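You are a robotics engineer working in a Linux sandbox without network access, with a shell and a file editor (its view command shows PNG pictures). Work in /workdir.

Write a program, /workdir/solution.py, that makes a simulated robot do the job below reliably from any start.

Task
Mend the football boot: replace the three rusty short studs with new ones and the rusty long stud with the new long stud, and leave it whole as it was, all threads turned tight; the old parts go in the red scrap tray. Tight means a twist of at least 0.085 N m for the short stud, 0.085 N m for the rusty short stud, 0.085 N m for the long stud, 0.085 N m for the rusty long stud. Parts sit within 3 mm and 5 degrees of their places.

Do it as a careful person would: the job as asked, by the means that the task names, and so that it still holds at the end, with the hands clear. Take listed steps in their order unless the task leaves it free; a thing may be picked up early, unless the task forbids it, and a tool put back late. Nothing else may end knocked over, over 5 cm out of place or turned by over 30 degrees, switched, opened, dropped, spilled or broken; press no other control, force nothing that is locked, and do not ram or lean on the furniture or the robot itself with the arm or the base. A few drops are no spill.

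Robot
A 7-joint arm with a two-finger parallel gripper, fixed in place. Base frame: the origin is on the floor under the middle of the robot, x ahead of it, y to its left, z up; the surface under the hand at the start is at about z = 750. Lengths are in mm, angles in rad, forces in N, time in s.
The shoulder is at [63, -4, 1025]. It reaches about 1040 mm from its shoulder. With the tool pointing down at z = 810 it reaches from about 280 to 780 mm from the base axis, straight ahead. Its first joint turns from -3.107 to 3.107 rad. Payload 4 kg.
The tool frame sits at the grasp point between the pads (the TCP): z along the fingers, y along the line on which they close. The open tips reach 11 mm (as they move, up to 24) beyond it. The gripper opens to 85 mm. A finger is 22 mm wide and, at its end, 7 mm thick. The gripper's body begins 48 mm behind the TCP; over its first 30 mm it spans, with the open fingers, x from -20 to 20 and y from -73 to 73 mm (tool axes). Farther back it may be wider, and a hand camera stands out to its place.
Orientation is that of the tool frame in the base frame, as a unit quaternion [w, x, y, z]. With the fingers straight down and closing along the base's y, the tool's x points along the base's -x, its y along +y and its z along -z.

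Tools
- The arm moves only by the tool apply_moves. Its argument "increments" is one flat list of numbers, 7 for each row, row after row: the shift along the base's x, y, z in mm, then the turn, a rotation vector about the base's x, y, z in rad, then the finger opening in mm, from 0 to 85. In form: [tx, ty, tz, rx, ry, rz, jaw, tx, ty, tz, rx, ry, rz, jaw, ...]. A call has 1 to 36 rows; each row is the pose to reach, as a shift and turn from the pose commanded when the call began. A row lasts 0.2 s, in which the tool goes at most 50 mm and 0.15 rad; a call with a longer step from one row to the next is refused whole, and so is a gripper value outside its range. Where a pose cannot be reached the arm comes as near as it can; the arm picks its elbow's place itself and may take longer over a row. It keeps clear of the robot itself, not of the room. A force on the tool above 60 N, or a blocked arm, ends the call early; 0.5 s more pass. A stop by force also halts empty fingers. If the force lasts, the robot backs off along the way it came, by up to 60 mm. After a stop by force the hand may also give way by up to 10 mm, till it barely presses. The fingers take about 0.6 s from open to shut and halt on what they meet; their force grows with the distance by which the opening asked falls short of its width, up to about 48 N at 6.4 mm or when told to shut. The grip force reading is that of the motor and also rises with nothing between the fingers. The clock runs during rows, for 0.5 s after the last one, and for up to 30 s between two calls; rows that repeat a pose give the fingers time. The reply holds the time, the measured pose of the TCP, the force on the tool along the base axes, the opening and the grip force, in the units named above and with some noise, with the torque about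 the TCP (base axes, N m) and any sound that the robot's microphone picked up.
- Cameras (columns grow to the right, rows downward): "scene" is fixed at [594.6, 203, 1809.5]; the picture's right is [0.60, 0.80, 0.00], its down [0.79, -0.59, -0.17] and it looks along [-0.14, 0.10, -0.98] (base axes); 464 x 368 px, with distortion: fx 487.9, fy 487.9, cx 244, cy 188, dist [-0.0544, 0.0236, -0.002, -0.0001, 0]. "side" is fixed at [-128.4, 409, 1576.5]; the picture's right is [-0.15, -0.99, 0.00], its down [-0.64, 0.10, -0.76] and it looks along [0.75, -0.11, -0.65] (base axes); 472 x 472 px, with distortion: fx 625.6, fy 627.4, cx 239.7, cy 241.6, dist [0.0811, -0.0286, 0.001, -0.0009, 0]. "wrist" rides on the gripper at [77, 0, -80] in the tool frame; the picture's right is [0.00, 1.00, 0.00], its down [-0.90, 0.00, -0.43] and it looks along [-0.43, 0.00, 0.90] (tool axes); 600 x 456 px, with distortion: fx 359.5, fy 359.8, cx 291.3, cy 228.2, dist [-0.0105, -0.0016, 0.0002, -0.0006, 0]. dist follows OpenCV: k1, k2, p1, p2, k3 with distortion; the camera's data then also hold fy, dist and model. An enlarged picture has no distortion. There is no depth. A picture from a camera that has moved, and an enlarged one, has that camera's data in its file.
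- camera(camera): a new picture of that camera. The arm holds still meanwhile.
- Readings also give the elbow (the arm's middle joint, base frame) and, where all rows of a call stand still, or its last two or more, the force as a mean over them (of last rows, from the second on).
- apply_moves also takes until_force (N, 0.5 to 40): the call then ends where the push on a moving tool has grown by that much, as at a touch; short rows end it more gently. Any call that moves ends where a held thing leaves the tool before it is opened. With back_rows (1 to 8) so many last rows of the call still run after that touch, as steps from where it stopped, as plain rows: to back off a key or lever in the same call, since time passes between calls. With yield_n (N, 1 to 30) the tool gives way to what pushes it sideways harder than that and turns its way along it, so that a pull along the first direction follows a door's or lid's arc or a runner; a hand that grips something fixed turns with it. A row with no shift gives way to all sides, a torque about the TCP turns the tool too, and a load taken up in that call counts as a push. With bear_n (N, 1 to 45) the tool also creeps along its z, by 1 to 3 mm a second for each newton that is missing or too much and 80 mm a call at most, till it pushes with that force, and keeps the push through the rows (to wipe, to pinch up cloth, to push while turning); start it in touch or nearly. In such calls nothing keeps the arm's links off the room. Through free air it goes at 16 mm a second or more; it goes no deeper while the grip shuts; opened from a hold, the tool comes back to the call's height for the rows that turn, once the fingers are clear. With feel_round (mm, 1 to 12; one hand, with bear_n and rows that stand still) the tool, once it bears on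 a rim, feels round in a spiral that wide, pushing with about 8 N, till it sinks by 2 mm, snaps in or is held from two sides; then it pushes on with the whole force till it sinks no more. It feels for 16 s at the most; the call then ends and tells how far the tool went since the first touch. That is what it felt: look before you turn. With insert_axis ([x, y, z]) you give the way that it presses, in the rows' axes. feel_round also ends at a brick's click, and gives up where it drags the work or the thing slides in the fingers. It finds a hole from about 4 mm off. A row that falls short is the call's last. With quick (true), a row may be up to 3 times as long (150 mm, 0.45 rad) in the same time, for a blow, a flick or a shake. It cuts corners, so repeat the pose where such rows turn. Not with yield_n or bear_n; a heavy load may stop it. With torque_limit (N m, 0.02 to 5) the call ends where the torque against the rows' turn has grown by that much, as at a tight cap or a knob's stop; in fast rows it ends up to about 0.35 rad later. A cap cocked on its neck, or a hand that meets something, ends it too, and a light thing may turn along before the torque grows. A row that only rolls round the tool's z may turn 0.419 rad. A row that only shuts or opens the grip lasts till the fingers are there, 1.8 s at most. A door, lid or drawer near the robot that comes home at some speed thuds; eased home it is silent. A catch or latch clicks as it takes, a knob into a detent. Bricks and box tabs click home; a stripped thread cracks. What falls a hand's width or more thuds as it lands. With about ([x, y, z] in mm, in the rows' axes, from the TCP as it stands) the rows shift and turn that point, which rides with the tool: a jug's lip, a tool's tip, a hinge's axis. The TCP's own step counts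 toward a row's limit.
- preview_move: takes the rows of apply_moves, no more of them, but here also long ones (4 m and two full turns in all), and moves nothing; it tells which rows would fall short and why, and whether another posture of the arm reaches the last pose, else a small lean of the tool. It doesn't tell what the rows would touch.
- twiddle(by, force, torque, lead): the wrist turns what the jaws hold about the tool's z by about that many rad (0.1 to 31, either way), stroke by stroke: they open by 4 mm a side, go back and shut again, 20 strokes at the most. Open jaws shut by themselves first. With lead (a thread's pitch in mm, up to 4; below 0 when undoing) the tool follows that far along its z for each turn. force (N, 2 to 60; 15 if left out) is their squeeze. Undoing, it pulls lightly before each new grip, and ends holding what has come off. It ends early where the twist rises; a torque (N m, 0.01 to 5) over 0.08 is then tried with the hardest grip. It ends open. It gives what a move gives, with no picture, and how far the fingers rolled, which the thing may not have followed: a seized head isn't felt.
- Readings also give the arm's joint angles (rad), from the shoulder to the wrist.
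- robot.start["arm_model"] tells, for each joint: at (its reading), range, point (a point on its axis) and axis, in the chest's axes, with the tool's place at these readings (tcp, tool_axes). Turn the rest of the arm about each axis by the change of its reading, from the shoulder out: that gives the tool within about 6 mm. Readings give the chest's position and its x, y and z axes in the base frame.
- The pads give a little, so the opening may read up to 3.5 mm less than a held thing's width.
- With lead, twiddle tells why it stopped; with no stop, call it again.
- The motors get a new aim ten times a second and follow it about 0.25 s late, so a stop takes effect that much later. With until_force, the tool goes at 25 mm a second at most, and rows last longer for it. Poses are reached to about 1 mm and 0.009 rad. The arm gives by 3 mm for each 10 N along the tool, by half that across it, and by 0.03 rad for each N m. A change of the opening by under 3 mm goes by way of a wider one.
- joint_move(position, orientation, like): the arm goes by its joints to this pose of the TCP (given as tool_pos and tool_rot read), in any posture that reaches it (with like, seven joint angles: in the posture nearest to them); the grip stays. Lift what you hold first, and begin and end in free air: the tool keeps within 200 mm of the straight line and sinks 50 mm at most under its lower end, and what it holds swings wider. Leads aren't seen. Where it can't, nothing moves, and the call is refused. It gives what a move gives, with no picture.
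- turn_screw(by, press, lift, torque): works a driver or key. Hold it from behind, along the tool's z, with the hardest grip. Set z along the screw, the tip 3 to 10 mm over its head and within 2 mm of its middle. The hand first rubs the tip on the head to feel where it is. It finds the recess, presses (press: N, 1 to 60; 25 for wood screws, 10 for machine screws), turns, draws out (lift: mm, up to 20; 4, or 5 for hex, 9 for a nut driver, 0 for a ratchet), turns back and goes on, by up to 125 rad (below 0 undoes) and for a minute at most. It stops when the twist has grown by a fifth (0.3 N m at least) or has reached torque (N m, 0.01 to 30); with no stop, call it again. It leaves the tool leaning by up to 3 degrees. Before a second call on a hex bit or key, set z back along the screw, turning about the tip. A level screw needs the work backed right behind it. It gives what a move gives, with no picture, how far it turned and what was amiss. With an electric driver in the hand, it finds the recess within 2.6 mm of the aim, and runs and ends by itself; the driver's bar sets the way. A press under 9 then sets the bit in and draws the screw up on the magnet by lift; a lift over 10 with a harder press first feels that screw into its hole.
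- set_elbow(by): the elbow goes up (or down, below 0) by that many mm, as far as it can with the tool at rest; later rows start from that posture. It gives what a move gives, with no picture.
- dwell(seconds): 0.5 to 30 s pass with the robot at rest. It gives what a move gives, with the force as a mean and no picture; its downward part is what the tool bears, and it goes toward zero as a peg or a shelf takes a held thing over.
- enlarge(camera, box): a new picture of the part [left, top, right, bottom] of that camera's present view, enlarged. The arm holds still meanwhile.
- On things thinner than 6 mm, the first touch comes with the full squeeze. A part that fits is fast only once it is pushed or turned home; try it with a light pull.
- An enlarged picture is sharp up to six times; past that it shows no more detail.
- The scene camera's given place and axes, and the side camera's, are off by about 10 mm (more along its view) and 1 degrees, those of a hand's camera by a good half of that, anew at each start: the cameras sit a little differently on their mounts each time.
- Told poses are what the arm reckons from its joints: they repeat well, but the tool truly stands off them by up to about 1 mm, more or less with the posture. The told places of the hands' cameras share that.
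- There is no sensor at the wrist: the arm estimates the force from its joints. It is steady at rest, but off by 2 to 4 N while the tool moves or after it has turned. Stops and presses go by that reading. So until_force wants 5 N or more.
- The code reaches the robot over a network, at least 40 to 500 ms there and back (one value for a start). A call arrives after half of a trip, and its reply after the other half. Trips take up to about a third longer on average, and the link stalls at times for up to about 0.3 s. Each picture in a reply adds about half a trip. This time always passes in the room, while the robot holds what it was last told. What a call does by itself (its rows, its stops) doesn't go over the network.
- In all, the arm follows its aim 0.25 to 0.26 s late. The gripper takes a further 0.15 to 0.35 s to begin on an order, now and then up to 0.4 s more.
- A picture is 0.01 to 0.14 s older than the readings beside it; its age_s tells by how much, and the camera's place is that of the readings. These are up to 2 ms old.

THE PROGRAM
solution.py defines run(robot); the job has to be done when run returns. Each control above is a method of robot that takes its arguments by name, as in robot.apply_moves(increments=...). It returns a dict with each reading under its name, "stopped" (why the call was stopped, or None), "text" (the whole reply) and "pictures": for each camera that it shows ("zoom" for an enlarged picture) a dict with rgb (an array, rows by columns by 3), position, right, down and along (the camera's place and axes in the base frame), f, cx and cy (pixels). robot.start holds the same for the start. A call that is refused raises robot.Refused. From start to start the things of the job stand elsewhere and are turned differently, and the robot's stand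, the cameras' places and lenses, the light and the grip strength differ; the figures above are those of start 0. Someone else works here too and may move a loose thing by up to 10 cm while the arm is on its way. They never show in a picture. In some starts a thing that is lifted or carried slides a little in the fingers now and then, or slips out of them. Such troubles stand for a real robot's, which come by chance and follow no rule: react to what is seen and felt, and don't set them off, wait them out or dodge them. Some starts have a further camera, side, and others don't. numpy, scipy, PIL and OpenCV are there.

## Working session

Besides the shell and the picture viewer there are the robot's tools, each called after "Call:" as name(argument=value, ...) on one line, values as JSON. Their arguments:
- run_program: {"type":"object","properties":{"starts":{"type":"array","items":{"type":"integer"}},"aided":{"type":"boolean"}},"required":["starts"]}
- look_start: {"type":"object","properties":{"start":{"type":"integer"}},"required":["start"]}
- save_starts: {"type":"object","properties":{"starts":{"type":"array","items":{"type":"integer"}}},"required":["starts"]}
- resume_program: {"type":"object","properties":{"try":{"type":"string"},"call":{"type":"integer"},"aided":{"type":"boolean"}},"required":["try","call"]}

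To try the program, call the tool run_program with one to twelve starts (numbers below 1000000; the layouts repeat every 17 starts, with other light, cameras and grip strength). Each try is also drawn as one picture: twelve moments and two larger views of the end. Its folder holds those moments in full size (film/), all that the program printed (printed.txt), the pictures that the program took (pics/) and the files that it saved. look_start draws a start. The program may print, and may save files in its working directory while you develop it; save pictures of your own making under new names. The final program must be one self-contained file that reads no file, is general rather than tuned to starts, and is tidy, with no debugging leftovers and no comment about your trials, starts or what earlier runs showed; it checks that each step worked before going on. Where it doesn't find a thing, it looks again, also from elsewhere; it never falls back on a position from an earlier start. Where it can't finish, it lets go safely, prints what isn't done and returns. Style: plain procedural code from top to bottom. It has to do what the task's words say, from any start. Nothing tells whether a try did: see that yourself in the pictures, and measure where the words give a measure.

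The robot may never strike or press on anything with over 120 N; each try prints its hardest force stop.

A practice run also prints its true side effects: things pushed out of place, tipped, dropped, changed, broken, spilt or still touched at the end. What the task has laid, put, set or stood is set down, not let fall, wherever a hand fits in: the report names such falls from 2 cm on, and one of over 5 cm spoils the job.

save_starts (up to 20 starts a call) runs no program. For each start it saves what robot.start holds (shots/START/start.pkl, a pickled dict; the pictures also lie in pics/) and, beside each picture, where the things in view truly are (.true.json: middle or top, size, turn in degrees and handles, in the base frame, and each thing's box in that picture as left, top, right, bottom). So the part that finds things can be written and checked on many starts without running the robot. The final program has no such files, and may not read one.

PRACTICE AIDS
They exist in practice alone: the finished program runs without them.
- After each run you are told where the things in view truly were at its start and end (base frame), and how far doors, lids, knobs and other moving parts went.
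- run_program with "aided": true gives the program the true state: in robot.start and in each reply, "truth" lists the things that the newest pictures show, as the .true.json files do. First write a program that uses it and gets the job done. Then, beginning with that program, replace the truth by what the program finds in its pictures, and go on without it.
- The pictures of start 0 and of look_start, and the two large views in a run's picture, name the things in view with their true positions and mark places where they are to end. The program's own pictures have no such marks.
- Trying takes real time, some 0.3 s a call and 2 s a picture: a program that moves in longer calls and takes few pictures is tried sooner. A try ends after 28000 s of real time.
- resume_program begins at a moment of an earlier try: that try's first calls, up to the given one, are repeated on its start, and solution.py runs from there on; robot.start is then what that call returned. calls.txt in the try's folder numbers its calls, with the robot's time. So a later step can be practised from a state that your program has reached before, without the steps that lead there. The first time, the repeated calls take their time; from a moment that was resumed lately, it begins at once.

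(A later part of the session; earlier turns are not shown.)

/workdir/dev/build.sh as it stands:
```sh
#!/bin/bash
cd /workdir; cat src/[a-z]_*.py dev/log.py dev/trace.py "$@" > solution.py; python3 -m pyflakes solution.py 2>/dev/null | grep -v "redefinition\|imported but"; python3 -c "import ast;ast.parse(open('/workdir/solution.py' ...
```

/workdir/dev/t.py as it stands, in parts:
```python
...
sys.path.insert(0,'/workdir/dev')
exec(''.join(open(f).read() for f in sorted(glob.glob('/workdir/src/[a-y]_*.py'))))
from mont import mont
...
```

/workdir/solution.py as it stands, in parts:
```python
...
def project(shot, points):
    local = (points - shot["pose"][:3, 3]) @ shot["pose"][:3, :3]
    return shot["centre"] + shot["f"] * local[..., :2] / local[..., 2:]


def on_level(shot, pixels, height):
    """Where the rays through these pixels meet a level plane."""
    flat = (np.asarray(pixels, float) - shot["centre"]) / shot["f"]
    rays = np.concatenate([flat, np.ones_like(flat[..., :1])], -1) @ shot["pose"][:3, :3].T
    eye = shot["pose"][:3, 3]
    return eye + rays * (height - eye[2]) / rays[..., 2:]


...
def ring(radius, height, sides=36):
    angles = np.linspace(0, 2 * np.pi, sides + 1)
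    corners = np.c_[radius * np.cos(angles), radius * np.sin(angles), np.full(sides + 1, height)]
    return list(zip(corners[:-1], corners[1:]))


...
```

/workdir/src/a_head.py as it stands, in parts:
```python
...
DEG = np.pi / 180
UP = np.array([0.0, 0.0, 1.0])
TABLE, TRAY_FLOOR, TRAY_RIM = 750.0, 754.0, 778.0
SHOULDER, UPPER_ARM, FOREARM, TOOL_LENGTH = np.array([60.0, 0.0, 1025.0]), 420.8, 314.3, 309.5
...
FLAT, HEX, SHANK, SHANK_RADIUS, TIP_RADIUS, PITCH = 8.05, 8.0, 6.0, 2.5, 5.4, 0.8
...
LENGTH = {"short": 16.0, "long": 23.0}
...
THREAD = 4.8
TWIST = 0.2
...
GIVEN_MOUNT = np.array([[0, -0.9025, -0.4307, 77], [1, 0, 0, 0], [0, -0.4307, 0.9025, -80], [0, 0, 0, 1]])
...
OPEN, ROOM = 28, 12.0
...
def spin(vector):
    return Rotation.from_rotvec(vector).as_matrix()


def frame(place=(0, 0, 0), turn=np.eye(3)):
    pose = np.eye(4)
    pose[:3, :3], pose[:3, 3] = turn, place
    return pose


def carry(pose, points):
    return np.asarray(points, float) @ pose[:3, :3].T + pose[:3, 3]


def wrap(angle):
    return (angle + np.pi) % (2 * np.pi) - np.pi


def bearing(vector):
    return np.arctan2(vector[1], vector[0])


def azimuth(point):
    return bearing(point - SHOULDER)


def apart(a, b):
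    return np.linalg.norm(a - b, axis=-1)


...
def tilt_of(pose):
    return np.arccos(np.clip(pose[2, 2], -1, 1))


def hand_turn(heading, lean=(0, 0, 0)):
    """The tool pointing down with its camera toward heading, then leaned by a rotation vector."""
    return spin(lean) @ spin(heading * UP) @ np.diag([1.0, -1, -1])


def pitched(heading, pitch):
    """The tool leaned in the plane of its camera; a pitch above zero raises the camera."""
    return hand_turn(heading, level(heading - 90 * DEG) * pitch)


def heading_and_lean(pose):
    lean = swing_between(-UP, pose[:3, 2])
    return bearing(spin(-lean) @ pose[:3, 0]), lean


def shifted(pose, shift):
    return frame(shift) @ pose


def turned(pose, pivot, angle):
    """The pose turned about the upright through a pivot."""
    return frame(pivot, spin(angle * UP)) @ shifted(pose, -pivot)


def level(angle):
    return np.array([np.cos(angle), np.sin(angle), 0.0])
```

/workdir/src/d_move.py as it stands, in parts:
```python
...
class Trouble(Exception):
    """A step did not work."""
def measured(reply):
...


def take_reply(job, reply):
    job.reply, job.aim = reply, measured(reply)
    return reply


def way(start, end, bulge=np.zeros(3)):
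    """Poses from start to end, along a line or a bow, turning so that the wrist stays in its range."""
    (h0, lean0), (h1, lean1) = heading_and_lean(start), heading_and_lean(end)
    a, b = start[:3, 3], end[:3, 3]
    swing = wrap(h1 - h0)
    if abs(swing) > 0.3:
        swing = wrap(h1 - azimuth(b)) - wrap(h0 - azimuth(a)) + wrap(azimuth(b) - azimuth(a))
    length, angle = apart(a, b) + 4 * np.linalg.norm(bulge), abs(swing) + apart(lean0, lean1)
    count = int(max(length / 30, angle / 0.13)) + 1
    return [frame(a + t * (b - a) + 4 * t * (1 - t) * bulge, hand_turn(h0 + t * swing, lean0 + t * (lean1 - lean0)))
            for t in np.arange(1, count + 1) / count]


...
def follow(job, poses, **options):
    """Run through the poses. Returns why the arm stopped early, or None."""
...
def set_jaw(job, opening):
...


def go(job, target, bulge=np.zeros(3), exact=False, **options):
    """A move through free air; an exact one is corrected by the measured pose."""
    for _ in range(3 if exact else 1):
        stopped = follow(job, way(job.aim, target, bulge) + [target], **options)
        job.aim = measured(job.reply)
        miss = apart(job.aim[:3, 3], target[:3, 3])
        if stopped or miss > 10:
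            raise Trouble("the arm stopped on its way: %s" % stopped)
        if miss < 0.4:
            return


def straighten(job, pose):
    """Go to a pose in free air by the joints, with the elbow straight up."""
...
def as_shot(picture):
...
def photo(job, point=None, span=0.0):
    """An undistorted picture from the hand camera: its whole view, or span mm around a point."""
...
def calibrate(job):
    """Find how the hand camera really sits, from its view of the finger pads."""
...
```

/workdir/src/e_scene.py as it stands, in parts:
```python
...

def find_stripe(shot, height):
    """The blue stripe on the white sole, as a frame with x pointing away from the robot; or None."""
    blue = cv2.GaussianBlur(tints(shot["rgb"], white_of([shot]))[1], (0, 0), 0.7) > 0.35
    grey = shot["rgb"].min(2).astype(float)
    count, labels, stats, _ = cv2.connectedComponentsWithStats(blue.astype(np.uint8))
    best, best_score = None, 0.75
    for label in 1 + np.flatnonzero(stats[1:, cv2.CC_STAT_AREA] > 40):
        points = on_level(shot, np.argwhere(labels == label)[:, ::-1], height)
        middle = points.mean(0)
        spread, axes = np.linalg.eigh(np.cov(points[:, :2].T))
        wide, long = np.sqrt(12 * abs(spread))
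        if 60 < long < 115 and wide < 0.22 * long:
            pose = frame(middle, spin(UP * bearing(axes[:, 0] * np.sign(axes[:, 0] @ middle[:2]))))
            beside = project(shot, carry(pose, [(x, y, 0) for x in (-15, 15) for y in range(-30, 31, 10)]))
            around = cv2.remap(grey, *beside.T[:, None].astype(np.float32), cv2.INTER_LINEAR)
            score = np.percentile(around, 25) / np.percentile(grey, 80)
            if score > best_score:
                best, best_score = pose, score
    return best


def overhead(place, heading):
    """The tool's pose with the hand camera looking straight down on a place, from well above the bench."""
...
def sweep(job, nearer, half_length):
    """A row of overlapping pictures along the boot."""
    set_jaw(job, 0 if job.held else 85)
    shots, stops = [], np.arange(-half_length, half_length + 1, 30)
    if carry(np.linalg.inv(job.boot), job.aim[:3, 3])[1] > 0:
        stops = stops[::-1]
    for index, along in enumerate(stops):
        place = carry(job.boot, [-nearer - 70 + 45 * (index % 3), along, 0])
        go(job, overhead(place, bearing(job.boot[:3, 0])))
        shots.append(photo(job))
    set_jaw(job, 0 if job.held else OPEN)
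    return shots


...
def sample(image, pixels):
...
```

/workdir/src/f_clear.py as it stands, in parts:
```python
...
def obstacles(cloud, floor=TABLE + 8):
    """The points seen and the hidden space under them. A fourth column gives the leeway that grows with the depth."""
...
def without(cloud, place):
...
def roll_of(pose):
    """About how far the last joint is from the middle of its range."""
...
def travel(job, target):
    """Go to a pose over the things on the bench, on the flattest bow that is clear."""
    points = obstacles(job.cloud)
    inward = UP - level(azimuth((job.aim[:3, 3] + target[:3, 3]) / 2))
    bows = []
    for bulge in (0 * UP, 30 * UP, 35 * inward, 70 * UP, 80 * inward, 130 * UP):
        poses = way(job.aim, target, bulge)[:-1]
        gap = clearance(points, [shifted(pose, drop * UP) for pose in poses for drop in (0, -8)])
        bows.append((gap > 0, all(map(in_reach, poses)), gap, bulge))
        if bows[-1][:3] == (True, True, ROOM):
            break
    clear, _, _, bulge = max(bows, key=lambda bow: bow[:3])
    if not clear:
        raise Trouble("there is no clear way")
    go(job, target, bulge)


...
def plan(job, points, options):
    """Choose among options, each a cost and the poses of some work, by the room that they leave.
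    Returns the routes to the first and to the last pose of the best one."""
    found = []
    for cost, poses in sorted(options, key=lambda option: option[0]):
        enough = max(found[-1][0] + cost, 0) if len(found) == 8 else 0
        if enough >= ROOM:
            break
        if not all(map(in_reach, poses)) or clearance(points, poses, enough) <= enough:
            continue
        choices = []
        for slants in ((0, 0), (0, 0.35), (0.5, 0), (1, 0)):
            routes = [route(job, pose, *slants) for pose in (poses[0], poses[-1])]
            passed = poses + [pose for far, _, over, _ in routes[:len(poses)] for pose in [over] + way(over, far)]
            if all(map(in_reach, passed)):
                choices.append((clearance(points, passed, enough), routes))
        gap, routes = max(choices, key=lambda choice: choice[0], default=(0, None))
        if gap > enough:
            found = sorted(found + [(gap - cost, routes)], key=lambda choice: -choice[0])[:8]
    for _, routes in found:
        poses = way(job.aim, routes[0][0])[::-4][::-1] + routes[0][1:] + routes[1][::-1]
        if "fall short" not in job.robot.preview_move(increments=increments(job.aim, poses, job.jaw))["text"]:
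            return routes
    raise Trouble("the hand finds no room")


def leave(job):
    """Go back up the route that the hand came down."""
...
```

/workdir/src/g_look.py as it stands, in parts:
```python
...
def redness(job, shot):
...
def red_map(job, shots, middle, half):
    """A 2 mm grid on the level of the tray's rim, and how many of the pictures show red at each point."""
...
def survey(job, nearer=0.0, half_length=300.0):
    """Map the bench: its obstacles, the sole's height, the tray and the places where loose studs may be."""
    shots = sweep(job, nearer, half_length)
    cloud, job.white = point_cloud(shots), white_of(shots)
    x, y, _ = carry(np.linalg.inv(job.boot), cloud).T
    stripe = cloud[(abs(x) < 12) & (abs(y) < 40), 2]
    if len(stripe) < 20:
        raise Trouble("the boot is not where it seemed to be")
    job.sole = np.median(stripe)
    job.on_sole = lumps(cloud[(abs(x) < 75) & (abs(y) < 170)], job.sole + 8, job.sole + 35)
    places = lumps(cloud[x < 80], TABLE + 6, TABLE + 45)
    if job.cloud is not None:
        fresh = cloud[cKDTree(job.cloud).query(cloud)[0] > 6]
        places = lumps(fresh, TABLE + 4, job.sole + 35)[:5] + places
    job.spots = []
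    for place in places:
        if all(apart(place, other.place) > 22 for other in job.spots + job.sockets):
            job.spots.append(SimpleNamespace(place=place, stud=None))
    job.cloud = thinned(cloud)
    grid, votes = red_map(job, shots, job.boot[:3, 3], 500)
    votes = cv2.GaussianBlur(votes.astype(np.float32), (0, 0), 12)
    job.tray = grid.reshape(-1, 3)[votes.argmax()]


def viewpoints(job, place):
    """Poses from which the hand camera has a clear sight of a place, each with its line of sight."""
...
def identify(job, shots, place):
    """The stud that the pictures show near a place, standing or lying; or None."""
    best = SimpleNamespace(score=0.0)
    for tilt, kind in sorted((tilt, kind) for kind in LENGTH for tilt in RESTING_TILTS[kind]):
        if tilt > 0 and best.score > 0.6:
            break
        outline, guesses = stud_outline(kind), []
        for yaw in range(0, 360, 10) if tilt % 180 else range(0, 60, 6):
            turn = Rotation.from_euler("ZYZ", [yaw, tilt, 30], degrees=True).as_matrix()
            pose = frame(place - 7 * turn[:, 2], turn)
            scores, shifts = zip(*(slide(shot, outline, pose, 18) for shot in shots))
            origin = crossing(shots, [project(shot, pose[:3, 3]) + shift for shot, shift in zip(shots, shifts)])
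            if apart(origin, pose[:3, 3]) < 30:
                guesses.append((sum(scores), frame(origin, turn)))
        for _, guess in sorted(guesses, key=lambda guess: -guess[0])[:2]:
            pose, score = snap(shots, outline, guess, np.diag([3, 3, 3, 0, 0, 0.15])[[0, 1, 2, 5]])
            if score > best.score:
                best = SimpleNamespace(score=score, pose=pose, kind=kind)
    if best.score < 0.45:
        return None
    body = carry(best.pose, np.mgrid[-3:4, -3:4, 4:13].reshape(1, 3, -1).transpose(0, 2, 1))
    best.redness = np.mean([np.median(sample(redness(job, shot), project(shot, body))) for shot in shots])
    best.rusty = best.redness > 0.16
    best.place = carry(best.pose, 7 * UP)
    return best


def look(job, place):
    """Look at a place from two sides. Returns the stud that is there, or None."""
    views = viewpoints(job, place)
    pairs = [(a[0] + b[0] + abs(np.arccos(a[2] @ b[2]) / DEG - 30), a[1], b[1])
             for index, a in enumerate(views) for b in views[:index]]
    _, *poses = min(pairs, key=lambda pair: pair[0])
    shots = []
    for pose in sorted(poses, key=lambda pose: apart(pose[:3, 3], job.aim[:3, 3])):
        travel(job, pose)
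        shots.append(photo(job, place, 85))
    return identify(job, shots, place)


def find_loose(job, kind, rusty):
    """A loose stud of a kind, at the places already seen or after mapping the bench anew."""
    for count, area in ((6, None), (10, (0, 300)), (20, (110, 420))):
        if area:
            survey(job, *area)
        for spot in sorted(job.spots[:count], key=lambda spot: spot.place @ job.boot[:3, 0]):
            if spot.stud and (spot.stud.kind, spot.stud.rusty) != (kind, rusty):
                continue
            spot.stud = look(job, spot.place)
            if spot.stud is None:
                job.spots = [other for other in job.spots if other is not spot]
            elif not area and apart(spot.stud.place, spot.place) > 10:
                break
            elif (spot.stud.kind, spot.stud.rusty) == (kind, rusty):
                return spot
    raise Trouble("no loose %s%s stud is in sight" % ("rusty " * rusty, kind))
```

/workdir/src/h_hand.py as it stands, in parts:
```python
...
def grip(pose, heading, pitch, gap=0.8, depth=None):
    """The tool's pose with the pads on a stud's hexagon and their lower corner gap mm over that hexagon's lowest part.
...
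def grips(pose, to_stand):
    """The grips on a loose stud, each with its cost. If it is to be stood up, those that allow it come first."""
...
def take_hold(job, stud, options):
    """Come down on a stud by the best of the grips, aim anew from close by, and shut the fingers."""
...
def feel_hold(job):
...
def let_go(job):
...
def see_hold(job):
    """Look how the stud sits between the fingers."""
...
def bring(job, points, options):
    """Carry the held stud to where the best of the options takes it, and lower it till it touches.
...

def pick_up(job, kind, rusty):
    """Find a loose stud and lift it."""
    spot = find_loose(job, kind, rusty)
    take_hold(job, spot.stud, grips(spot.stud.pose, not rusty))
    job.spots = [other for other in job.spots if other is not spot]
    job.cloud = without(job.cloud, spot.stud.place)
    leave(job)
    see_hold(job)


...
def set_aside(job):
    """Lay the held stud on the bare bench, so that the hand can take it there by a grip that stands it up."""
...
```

View /workdir/my/m.png

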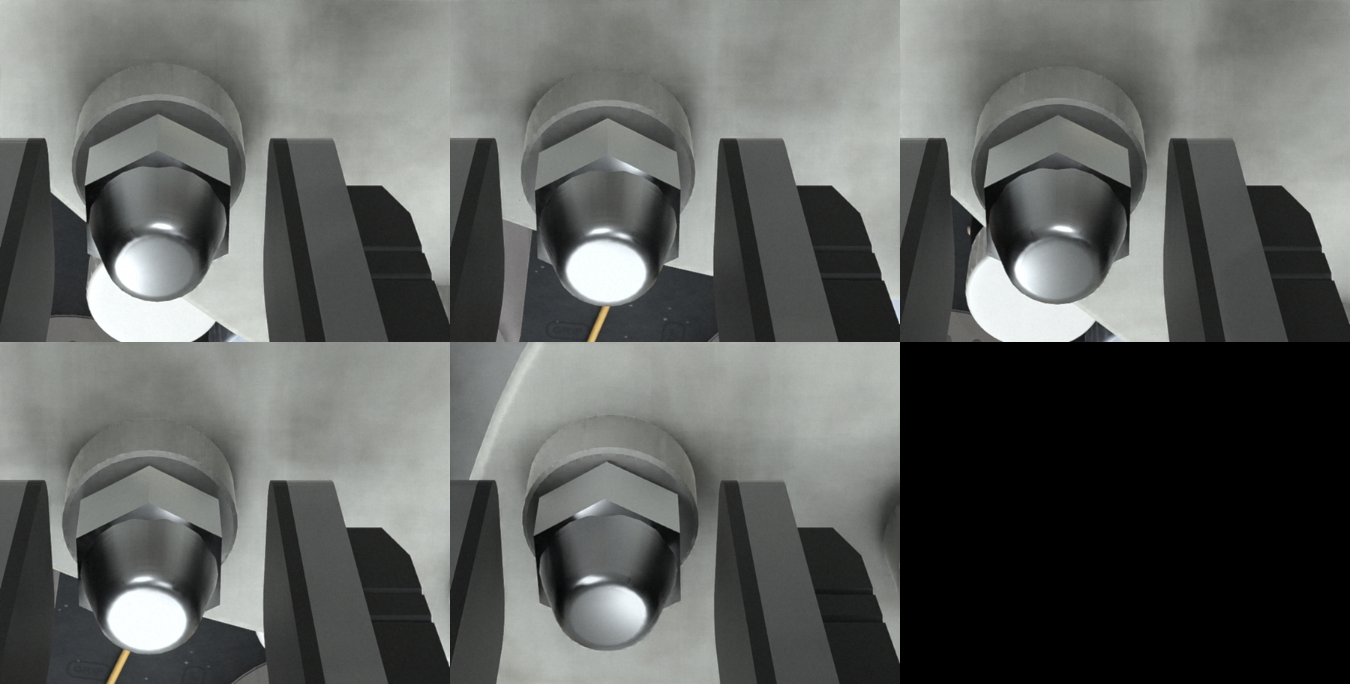

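```bash
cd /workdir && cat > src/i_job.py <<'E'


# ---------------------------------------------------------------- the steps of the job

def in_socket(job, socket):
    """The stud that stands in a socket, or None."""
    stud = look(job, socket.place)
    if stud and tilt_of(stud.pose) < 10 * DEG and apart(stud.place[:2], socket.place[:2]) < 4:
        return stud


def turn_stud(job, stud, way_round, stop, **options):
    """Grip a stud on the boot and turn it in (way_round 1) or out (-1), a turn at a time, till the wrist reports
    that stop."""
    poses = [grip(stud.pose, heading, 0, job.boss + 2.5 - stud.pose[2, 3])
             for heading in bearing(stud.pose[:3, 0]) + np.arange(6) * 60 * DEG]
    take_hold(job, stud, [(5 * abs(roll_of(pose) - way_round * 70 * DEG), [pose]) for pose in poses])
    job.held, place = None, np.r_[stud.pose[:2, 3], poses[0][2, 3]]
    for turns in range(1, 11):
        reply = take_reply(job, job.robot.twiddle(by=way_round * 2 * np.pi, force=30, lead=way_round * PITCH, **options))
        if stop in reply["text"]:
            return
        if reply["width"] < 20:
            raise Trouble("the fingers have lost the stud")
        job.jaw = reply["width"]
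        upright = hand_turn(heading_and_lean(job.aim)[0])
        go(job, frame(place + (way_round < 0) * min(turns * PITCH, THREAD) * UP, upright), exact=True)
    raise Trouble("the stud turns without end")


def unscrew(job, stud):
    turn_stud(job, stud, -1, "has come off")
    job.held, job.jaw = stud, 0
    leave(job)
    see_hold(job)


def see_tray(job):
    """Look into the tray. Returns a grid over it, the mask of its bare inside, and the room at each point."""
    travel(job, viewpoints(job, job.tray)[0][1])
    grid, red = red_map(job, [photo(job)], job.tray, 170)
    room = 2 * cv2.distanceTransform(red.astype(np.uint8), cv2.DIST_L2, 5)
    if room.max() < 12:
        raise Trouble("the tray is not in sight")
    labels = cv2.connectedComponents(red.astype(np.uint8))[1]
    inside = labels == labels.flat[room.argmax()]
    job.tray = grid[inside].mean(0)
    return grid, inside, room


def scrap(job):
    """Set the held stud down on a bare part of the tray's floor."""
    grid, inside, room = see_tray(job)
    feel_hold(job)
    costs = np.where(inside & (room >= 12), np.maximum(24 - room, 0) / 2 - apart(grid, job.tray) / 50, np.inf)
    options, centre = [], carry(job.held.hold, HEX / 2 * UP)
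    while costs.min() < np.inf and len(options) < 800:
        cost, spot = costs.min(), grid.reshape(-1, 3)[costs.argmin()]
        costs[apart(grid, spot) < 12] = np.inf
        for roll in range(-150, 151, 30):
            for pitch in (0, 15, -15):
                turn = pitched(azimuth(spot) + roll * DEG, pitch * DEG)
                options.append((cost + abs(pitch) / 4 + abs(roll) / 100,
                                [frame([*spot[:2], TRAY_FLOOR + 10] - turn @ centre, turn)]))
    walls = grid[(cv2.dilate(inside.astype(np.uint8), np.ones((3, 3))) > 0) & ~inside]
    short, _ = bring(job, obstacles(np.concatenate([job.cloud[job.cloud[:, 2] > TRAY_RIM + 10], walls])), options)
    if short > 7:
        raise Trouble("the stud is not on the tray's floor")
    place = carry(job.aim, centre)
    let_go(job)
    grid, inside, _ = see_tray(job)
    if cv2.pointPolygonTest(cv2.convexHull(grid[inside][:, :2].astype(np.float32)), place[:2].tolist(), True) < 3:
        raise Trouble("the tray has been moved")


def start_thread(job, socket):
    """Put the held stud's shank into a socket and turn it till its thread takes."""
    stroke, options = np.linspace(0, -60 * DEG, 4), []
    seat = np.r_[socket.place[:2], job.boss]
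    for yaw in np.arange(0, 360, 10) * DEG:
        poses = [frame(seat + THREAD * UP, spin((yaw + angle) * UP)) @ np.linalg.inv(job.held.hold) for angle in stroke]
        if abs(roll_of(poses[-1]) - roll_of(poses[0])) < np.pi:
            options.append((abs(roll_of(poses[0])) + abs(roll_of(poses[-1])), poses))
    short, out = bring(job, obstacles(without(job.cloud, socket.place), job.boss + 4), options)
    if abs(short) > 4:
        raise Trouble("the stud does not find the socket")
    pressed = [turned(shifted(job.aim, -2 * UP), seat, angle) for angle in np.linspace(0, stroke[-1], 10)]
    job.route = out[:3]
    follow(job, pressed + pressed[-1:])
    rest = measured(job.reply)
    follow(job, [shifted(rest, lift * UP) for lift in (2, 4, 6, 6)])
    if measured(job.reply)[2, 3] > rest[2, 3] + 3:
        raise Trouble("the thread has not taken")
    follow(job, [rest] * 2)
    let_go(job)


def take_out(job, socket):
    """Get a socket's rusty stud into the tray, from wherever it is by now."""
    stud = job.held or in_socket(job, socket)
    if not stud:
        for spot in loose_studs(job):
            if spot.stud.rusty and not spot.stud.in_tray:
                pick_up(job, spot)
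                break
            if sum(bool(other.stud and other.stud.rusty and other.stud.in_tray) for other in job.spots) > job.scrapped:
                break
    elif not job.held:
        unscrew(job, stud)
    if job.held:
        scrap(job)
    job.scrapped += 1


def put_in(job, socket):
    """Get a new stud into a socket and turn it tight, from wherever that has got to."""
    if job.held:
        set_aside(job)
    stud = in_socket(job, socket)
    if stud and stud.rusty:
        raise Trouble("the rusty stud is still in the socket")
    if not stud:
        pick_up(job, next(spot for spot in loose_studs(job) if spot.stud.kind == socket.kind and not spot.stud.rusty))
        start_thread(job, socket)
        stud = in_socket(job, socket)
    if not stud:
        raise Trouble("the new stud is not in its socket")
    turn_stud(job, stud, 1, "rose to the torque", torque=TWIST)
    let_go(job)
    stud = in_socket(job, socket)
    if not stud:
        raise Trouble("the new stud is not in its socket")
    if stud.pose[2, 3] > job.boss + 2.5:
        unscrew(job, stud)
        raise Trouble("the new stud jammed before it was seated")


def find_boot(job):
    """The boot's frame, from the fixed camera or else from the hand camera over one part of the bench after another."""
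    boot = find_stripe(as_shot(job.robot.camera(camera="scene")["pictures"]["scene"]))
    for toward in np.array([0, 30, -30, 60, -60]) * DEG:
        if boot is None:
            straighten(job, overhead(SHOULDER + 480 * level(toward), toward))
            boot = find_stripe(photo(job))
    if boot is None:
        raise Trouble("the boot is not in sight")
    return boot


def get_ready(job):
    """Find the boot, check the hand camera, map the bench and find the rusty studs."""
    job.boot = find_boot(job)
    straighten(job, overhead(carry(job.boot, [job.rng.uniform(-110, -60), 0, 0]), bearing(job.boot[:3, 0])))
    if not calibrate(job):
        raise Trouble("the fingers are not seen well")
    survey(job)
    studs = [stud for stud in (look(job, place) for place in job.on_sole) if stud]
    if sorted(stud.kind for stud in studs if stud.rusty) != ["long", "short", "short", "short"]:
        raise Trouble("the four rusty studs are not all in sight")
    job.sockets, job.boss = studs, np.median([stud.pose[2, 3] for stud in studs])


def park(job):
    travel(job, overhead(carry(job.boot, [-150, 0, 0]), bearing(job.boot[:3, 0])))


def persist(job, step, *arguments):
    """Do a step; where it goes wrong, back off, map the bench anew and try again. Returns whether it worked."""
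    for attempt in range(7):
        try:
            if attempt and job.sockets:
                survey(job)
            step(job, *arguments)
            return True
        except (Trouble, job.robot.Refused) as trouble:
            print("%s: %s" % (step.__name__.replace("_", " "), trouble))
            if not job.held:
                set_jaw(job, OPEN)
            leave(job)
    return False


def new_job(robot):
    job = SimpleNamespace(robot=robot, jaw=85, mount=GIVEN_MOUNT, lens=as_shot(robot.start["pictures"]["wrist"]),
                          cloud=np.zeros((0, 3)), sockets=[], scrapped=0, held=None, route=None,
                          rng=np.random.default_rng(0))
    take_reply(job, robot.start)
    return job
E
cat > src/z_run.py <<'E'


def run(robot):
    job = new_job(robot)
    if not persist(job, get_ready):
        print("Not done: no stud is replaced.")
        return
    for socket in sorted((socket for socket in job.sockets if socket.rusty), key=lambda socket: LENGTH[socket.kind]):
        for step, lack in ((take_out, "its rusty stud is not in the tray"), (put_in, "it has no tight new stud")):
            if not persist(job, step, socket):
                print("Not done for the %s stud's socket at %s: %s." % (socket.kind, socket.place.round(), lack))
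            if job.held and not persist(job, set_aside):
                print("Not done: there is no place to put the held stud, so the work ends here.")
                return
    persist(job, park)
E
python3 - <<'E'
def sub(f,a,b):
    f='/workdir/src/'+f; s=open(f).read(); assert s.count(a)==1,(f,a,s.count(a)); open(f,'w').write(s.replace(a,b))
sub('h_hand.py','''def pick_up(job, kind, rusty):
    """Find a loose stud and lift it."""
    spot = find_loose(job, kind, rusty)
    take_hold(job, spot.stud, grips(spot.stud.pose, not rusty))
''','''def pick_up(job, spot):
    """Lift the loose stud at a spot."""
    take_hold(job, spot.stud, grips(spot.stud.pose, not spot.stud.rusty))
''')
s=open('/workdir/src/g_look.py').read()
i=s.index('def look(job, place)')
s=s[:i]+'''def look(job, place):
    """Look at a place from two sides, and from two others if nothing shows. Returns the stud that is there, or None."""
    views = viewpoints(job, place)
    while len(views) > 1:
        pairs = [(a[0] + b[0] + abs(np.arccos(a[2] @ b[2]) / DEG - 30), a, b)
                 for index, a in enumerate(views) for b in views[:index]]
        _, *pair = min(pairs, key=lambda pair: pair[0])
        shots = []
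        for _, pose, _ in sorted(pair, key=lambda view: apart(view[1][:3, 3], job.aim[:3, 3])):
            travel(job, pose)
            shots.append(photo(job, place, 85))
        stud = identify(job, shots, place)
        if stud or job.second:
            return stud


def loose_studs(job):
    """The spots that hold a loose stud, one after another: first those already mapped, then after mapping anew."""
    for count, area in ((6, None), (12, (0, 300)), (24, (110, 420))):
        if area:
            survey(job, *area)
        for spot in sorted(job.spots[:count], key=lambda spot: spot.place @ job.boot[:3, 0]):
            spot.stud = spot.stud or look(job, spot.place)
            if spot.stud is None:
                job.spots = [other for other in job.spots if other is not spot]
            elif not area and apart(spot.stud.place, spot.place) > 10:
                break
            else:
                yield spot
    raise Trouble("the stud that is wanted is nowhere in sight")
'''
s=s.replace('''    views = viewpoints(job, place)
    while len(views) > 1:
        pairs = [(a[0] + b[0] + abs(np.arccos(a[2] @ b[2]) / DEG - 30), a, b)
                 for index, a in enumerate(views) for b in views[:index]]
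        _, *pair = min(pairs, key=lambda pair: pair[0])
        shots = []
        for _, pose, _ in sorted(pair, key=lambda view: apart(view[1][:3, 3], job.aim[:3, 3])):
            travel(job, pose)
            shots.append(photo(job, place, 85))
        stud = identify(job, shots, place)
        if stud or job.second:
            return stud
''','''    costs, poses, sights = map(np.array, zip(*viewpoints(job, place)))
    for _ in range(2):
        pairs = costs + costs[:, None] + abs(np.arccos(np.clip(sights @ sights.T, -1, 1)) / DEG - 30)
        np.fill_diagonal(pairs, np.inf)
        pair, shots = list(np.unravel_index(pairs.argmin(), pairs.shape)), []
        for pose in sorted(poses[pair], key=lambda pose: apart(pose[:3, 3], job.aim[:3, 3])):
            travel(job, pose)
            shots.append(photo(job, place, 85))
        stud = identify(job, shots, place)
        if stud:
            return stud
        costs[pair] += 40
''')
open('/workdir/src/g_look.py','w').write(s)
sub('g_look.py','''    best.place = carry(best.pose, 7 * UP)
''','''    best.place = carry(best.pose, 7 * UP)
    beside = best.place + np.array([ends[0] for ends in ring(15, -8)])[None]
    best.in_tray = np.mean([sample(redness(job, shot), project(shot, beside)) > 0.6 for shot in shots]) > 0.5
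''')
sub('g_look.py','if job.cloud is not None:','if len(job.cloud):')
sub('e_scene.py','def find_stripe(shot, height):','def find_stripe(shot):')
sub('e_scene.py','points = on_level(shot, np.argwhere(labels == label)[:, ::-1], height)','points = on_level(shot, np.argwhere(labels == label)[:, ::-1], TABLE + STAND)')
sub('a_head.py','TABLE, TRAY_FLOOR, TRAY_RIM = 750.0, 754.0, 778.0','TABLE, TRAY_FLOOR, TRAY_RIM, STAND = 750.0, 754.0, 778.0, 155.0')
sub('e_scene.py','''        go(job, overhead(place''','''        travel(job, overhead(place''')
sub('d_move.py','''def way(start, end, bulge=np.zeros(3)):
    """Poses from start to end, along a line or a bow, turning so that the wrist stays in its range."""''','''def way(start, end, bulge=np.zeros(3), roll=0.0):
    """Poses from start to end, along a line or a bow, turning so that the last joint, at about roll to begin with,
    stays in its range."""''')
sub('d_move.py','swing = wrap(h1 - azimuth(b)) - wrap(h0 - azimuth(a)) + wrap(azimuth(b) - azimuth(a))','swing = wrap(h1 - azimuth(b)) - roll - wrap(h0 - azimuth(a) - roll) + wrap(azimuth(b) - azimuth(a))')
sub('d_move.py','''def go(job''','''def way_to(job, target, bulge=np.zeros(3)):
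    return way(job.aim, target, bulge, job.reply["joint angles"][6])


def go(job''')
sub('d_move.py','follow(job, way(job.aim, target, bulge) + [target], **options)','follow(job, way_to(job, target, bulge) + [target], **options)')
sub('f_clear.py','poses = way(job.aim, target, bulge)[:-1]','poses = way_to(job, target, bulge)[:-1]')
sub('f_clear.py','poses = way(job.aim, routes[0][0])[::-4]','poses = way_to(job, routes[0][0])[::-4]')
E
grep -n "job.held.kind\|pick_up" dev/trace.py; dev/build.sh; python3 -m pyflakes solution.py | head
```

```text
24:    keep('hold%03d'%_n[0],dict(shots=_last['all'][-1][0],before=before,after=h,kind=job.held.kind,tool=job.aim))
python3.13: No module named pyflakes
```

```bash
cd /workdir && sed -i 's/        job.jaw = reply\["width"\]/        job.jaw = OPEN/' src/i_job.py && cat > dev/lint.py <<'E'
import ast,sys,builtins,re
src=open(sys.argv[1]).read(); t=ast.parse(src)
top=set()
for n in t.body:
    if isinstance(n,(ast.FunctionDef,ast.ClassDef)): top.add(n.name)
    elif isinstance(n,(ast.Import,ast.ImportFrom)): top|={(a.asname or a.name) for a in n.names}
    elif isinstance(n,ast.Assign): top|={x.id for g in n.targets for x in ast.walk(g) if isinstance(x,ast.Name)}
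used={x.id for x in ast.walk(t) if isinstance(x,ast.Name) and isinstance(x.ctx,ast.Load)}
print('unused',top-used-{'run'})
for f in t.body:
    if isinstance(f,ast.FunctionDef):
        st={x.id for x in ast.walk(f) if isinstance(x,ast.Name) and isinstance(x.ctx,ast.Store)}|{a.arg for a in ast.walk(f) if isinstance(a,ast.arg)}|{x.name for x in ast.walk(f) if isinstance(x,(ast.FunctionDef,ast.ExceptHandler)) and x is not f}
        ld={x.id for x in ast.walk(f) if isinstance(x,ast.Name) and isinstance(x.ctx,ast.Load)}
        u=ld-st-top-set(dir(builtins)); n=st-ld-{'_',None}; sh=(st&top)
        if u or n or sh: print(f.name,'undefined',u,'unused',n,'shadows',sh)
print('long',[i+1 for i,l in enumerate(src.split('\n')) if len(l)>120])
E
cat src/[a-z]_*.py > /tmp/f.py; python3 dev/lint.py /tmp/f.py; dev/build.sh
```

```text
unused set()
pad_outline undefined set() unused {'pose'} shadows set()
find_stripe undefined set() unused {'count'} shadows {'around'}
long [886, 909]
```

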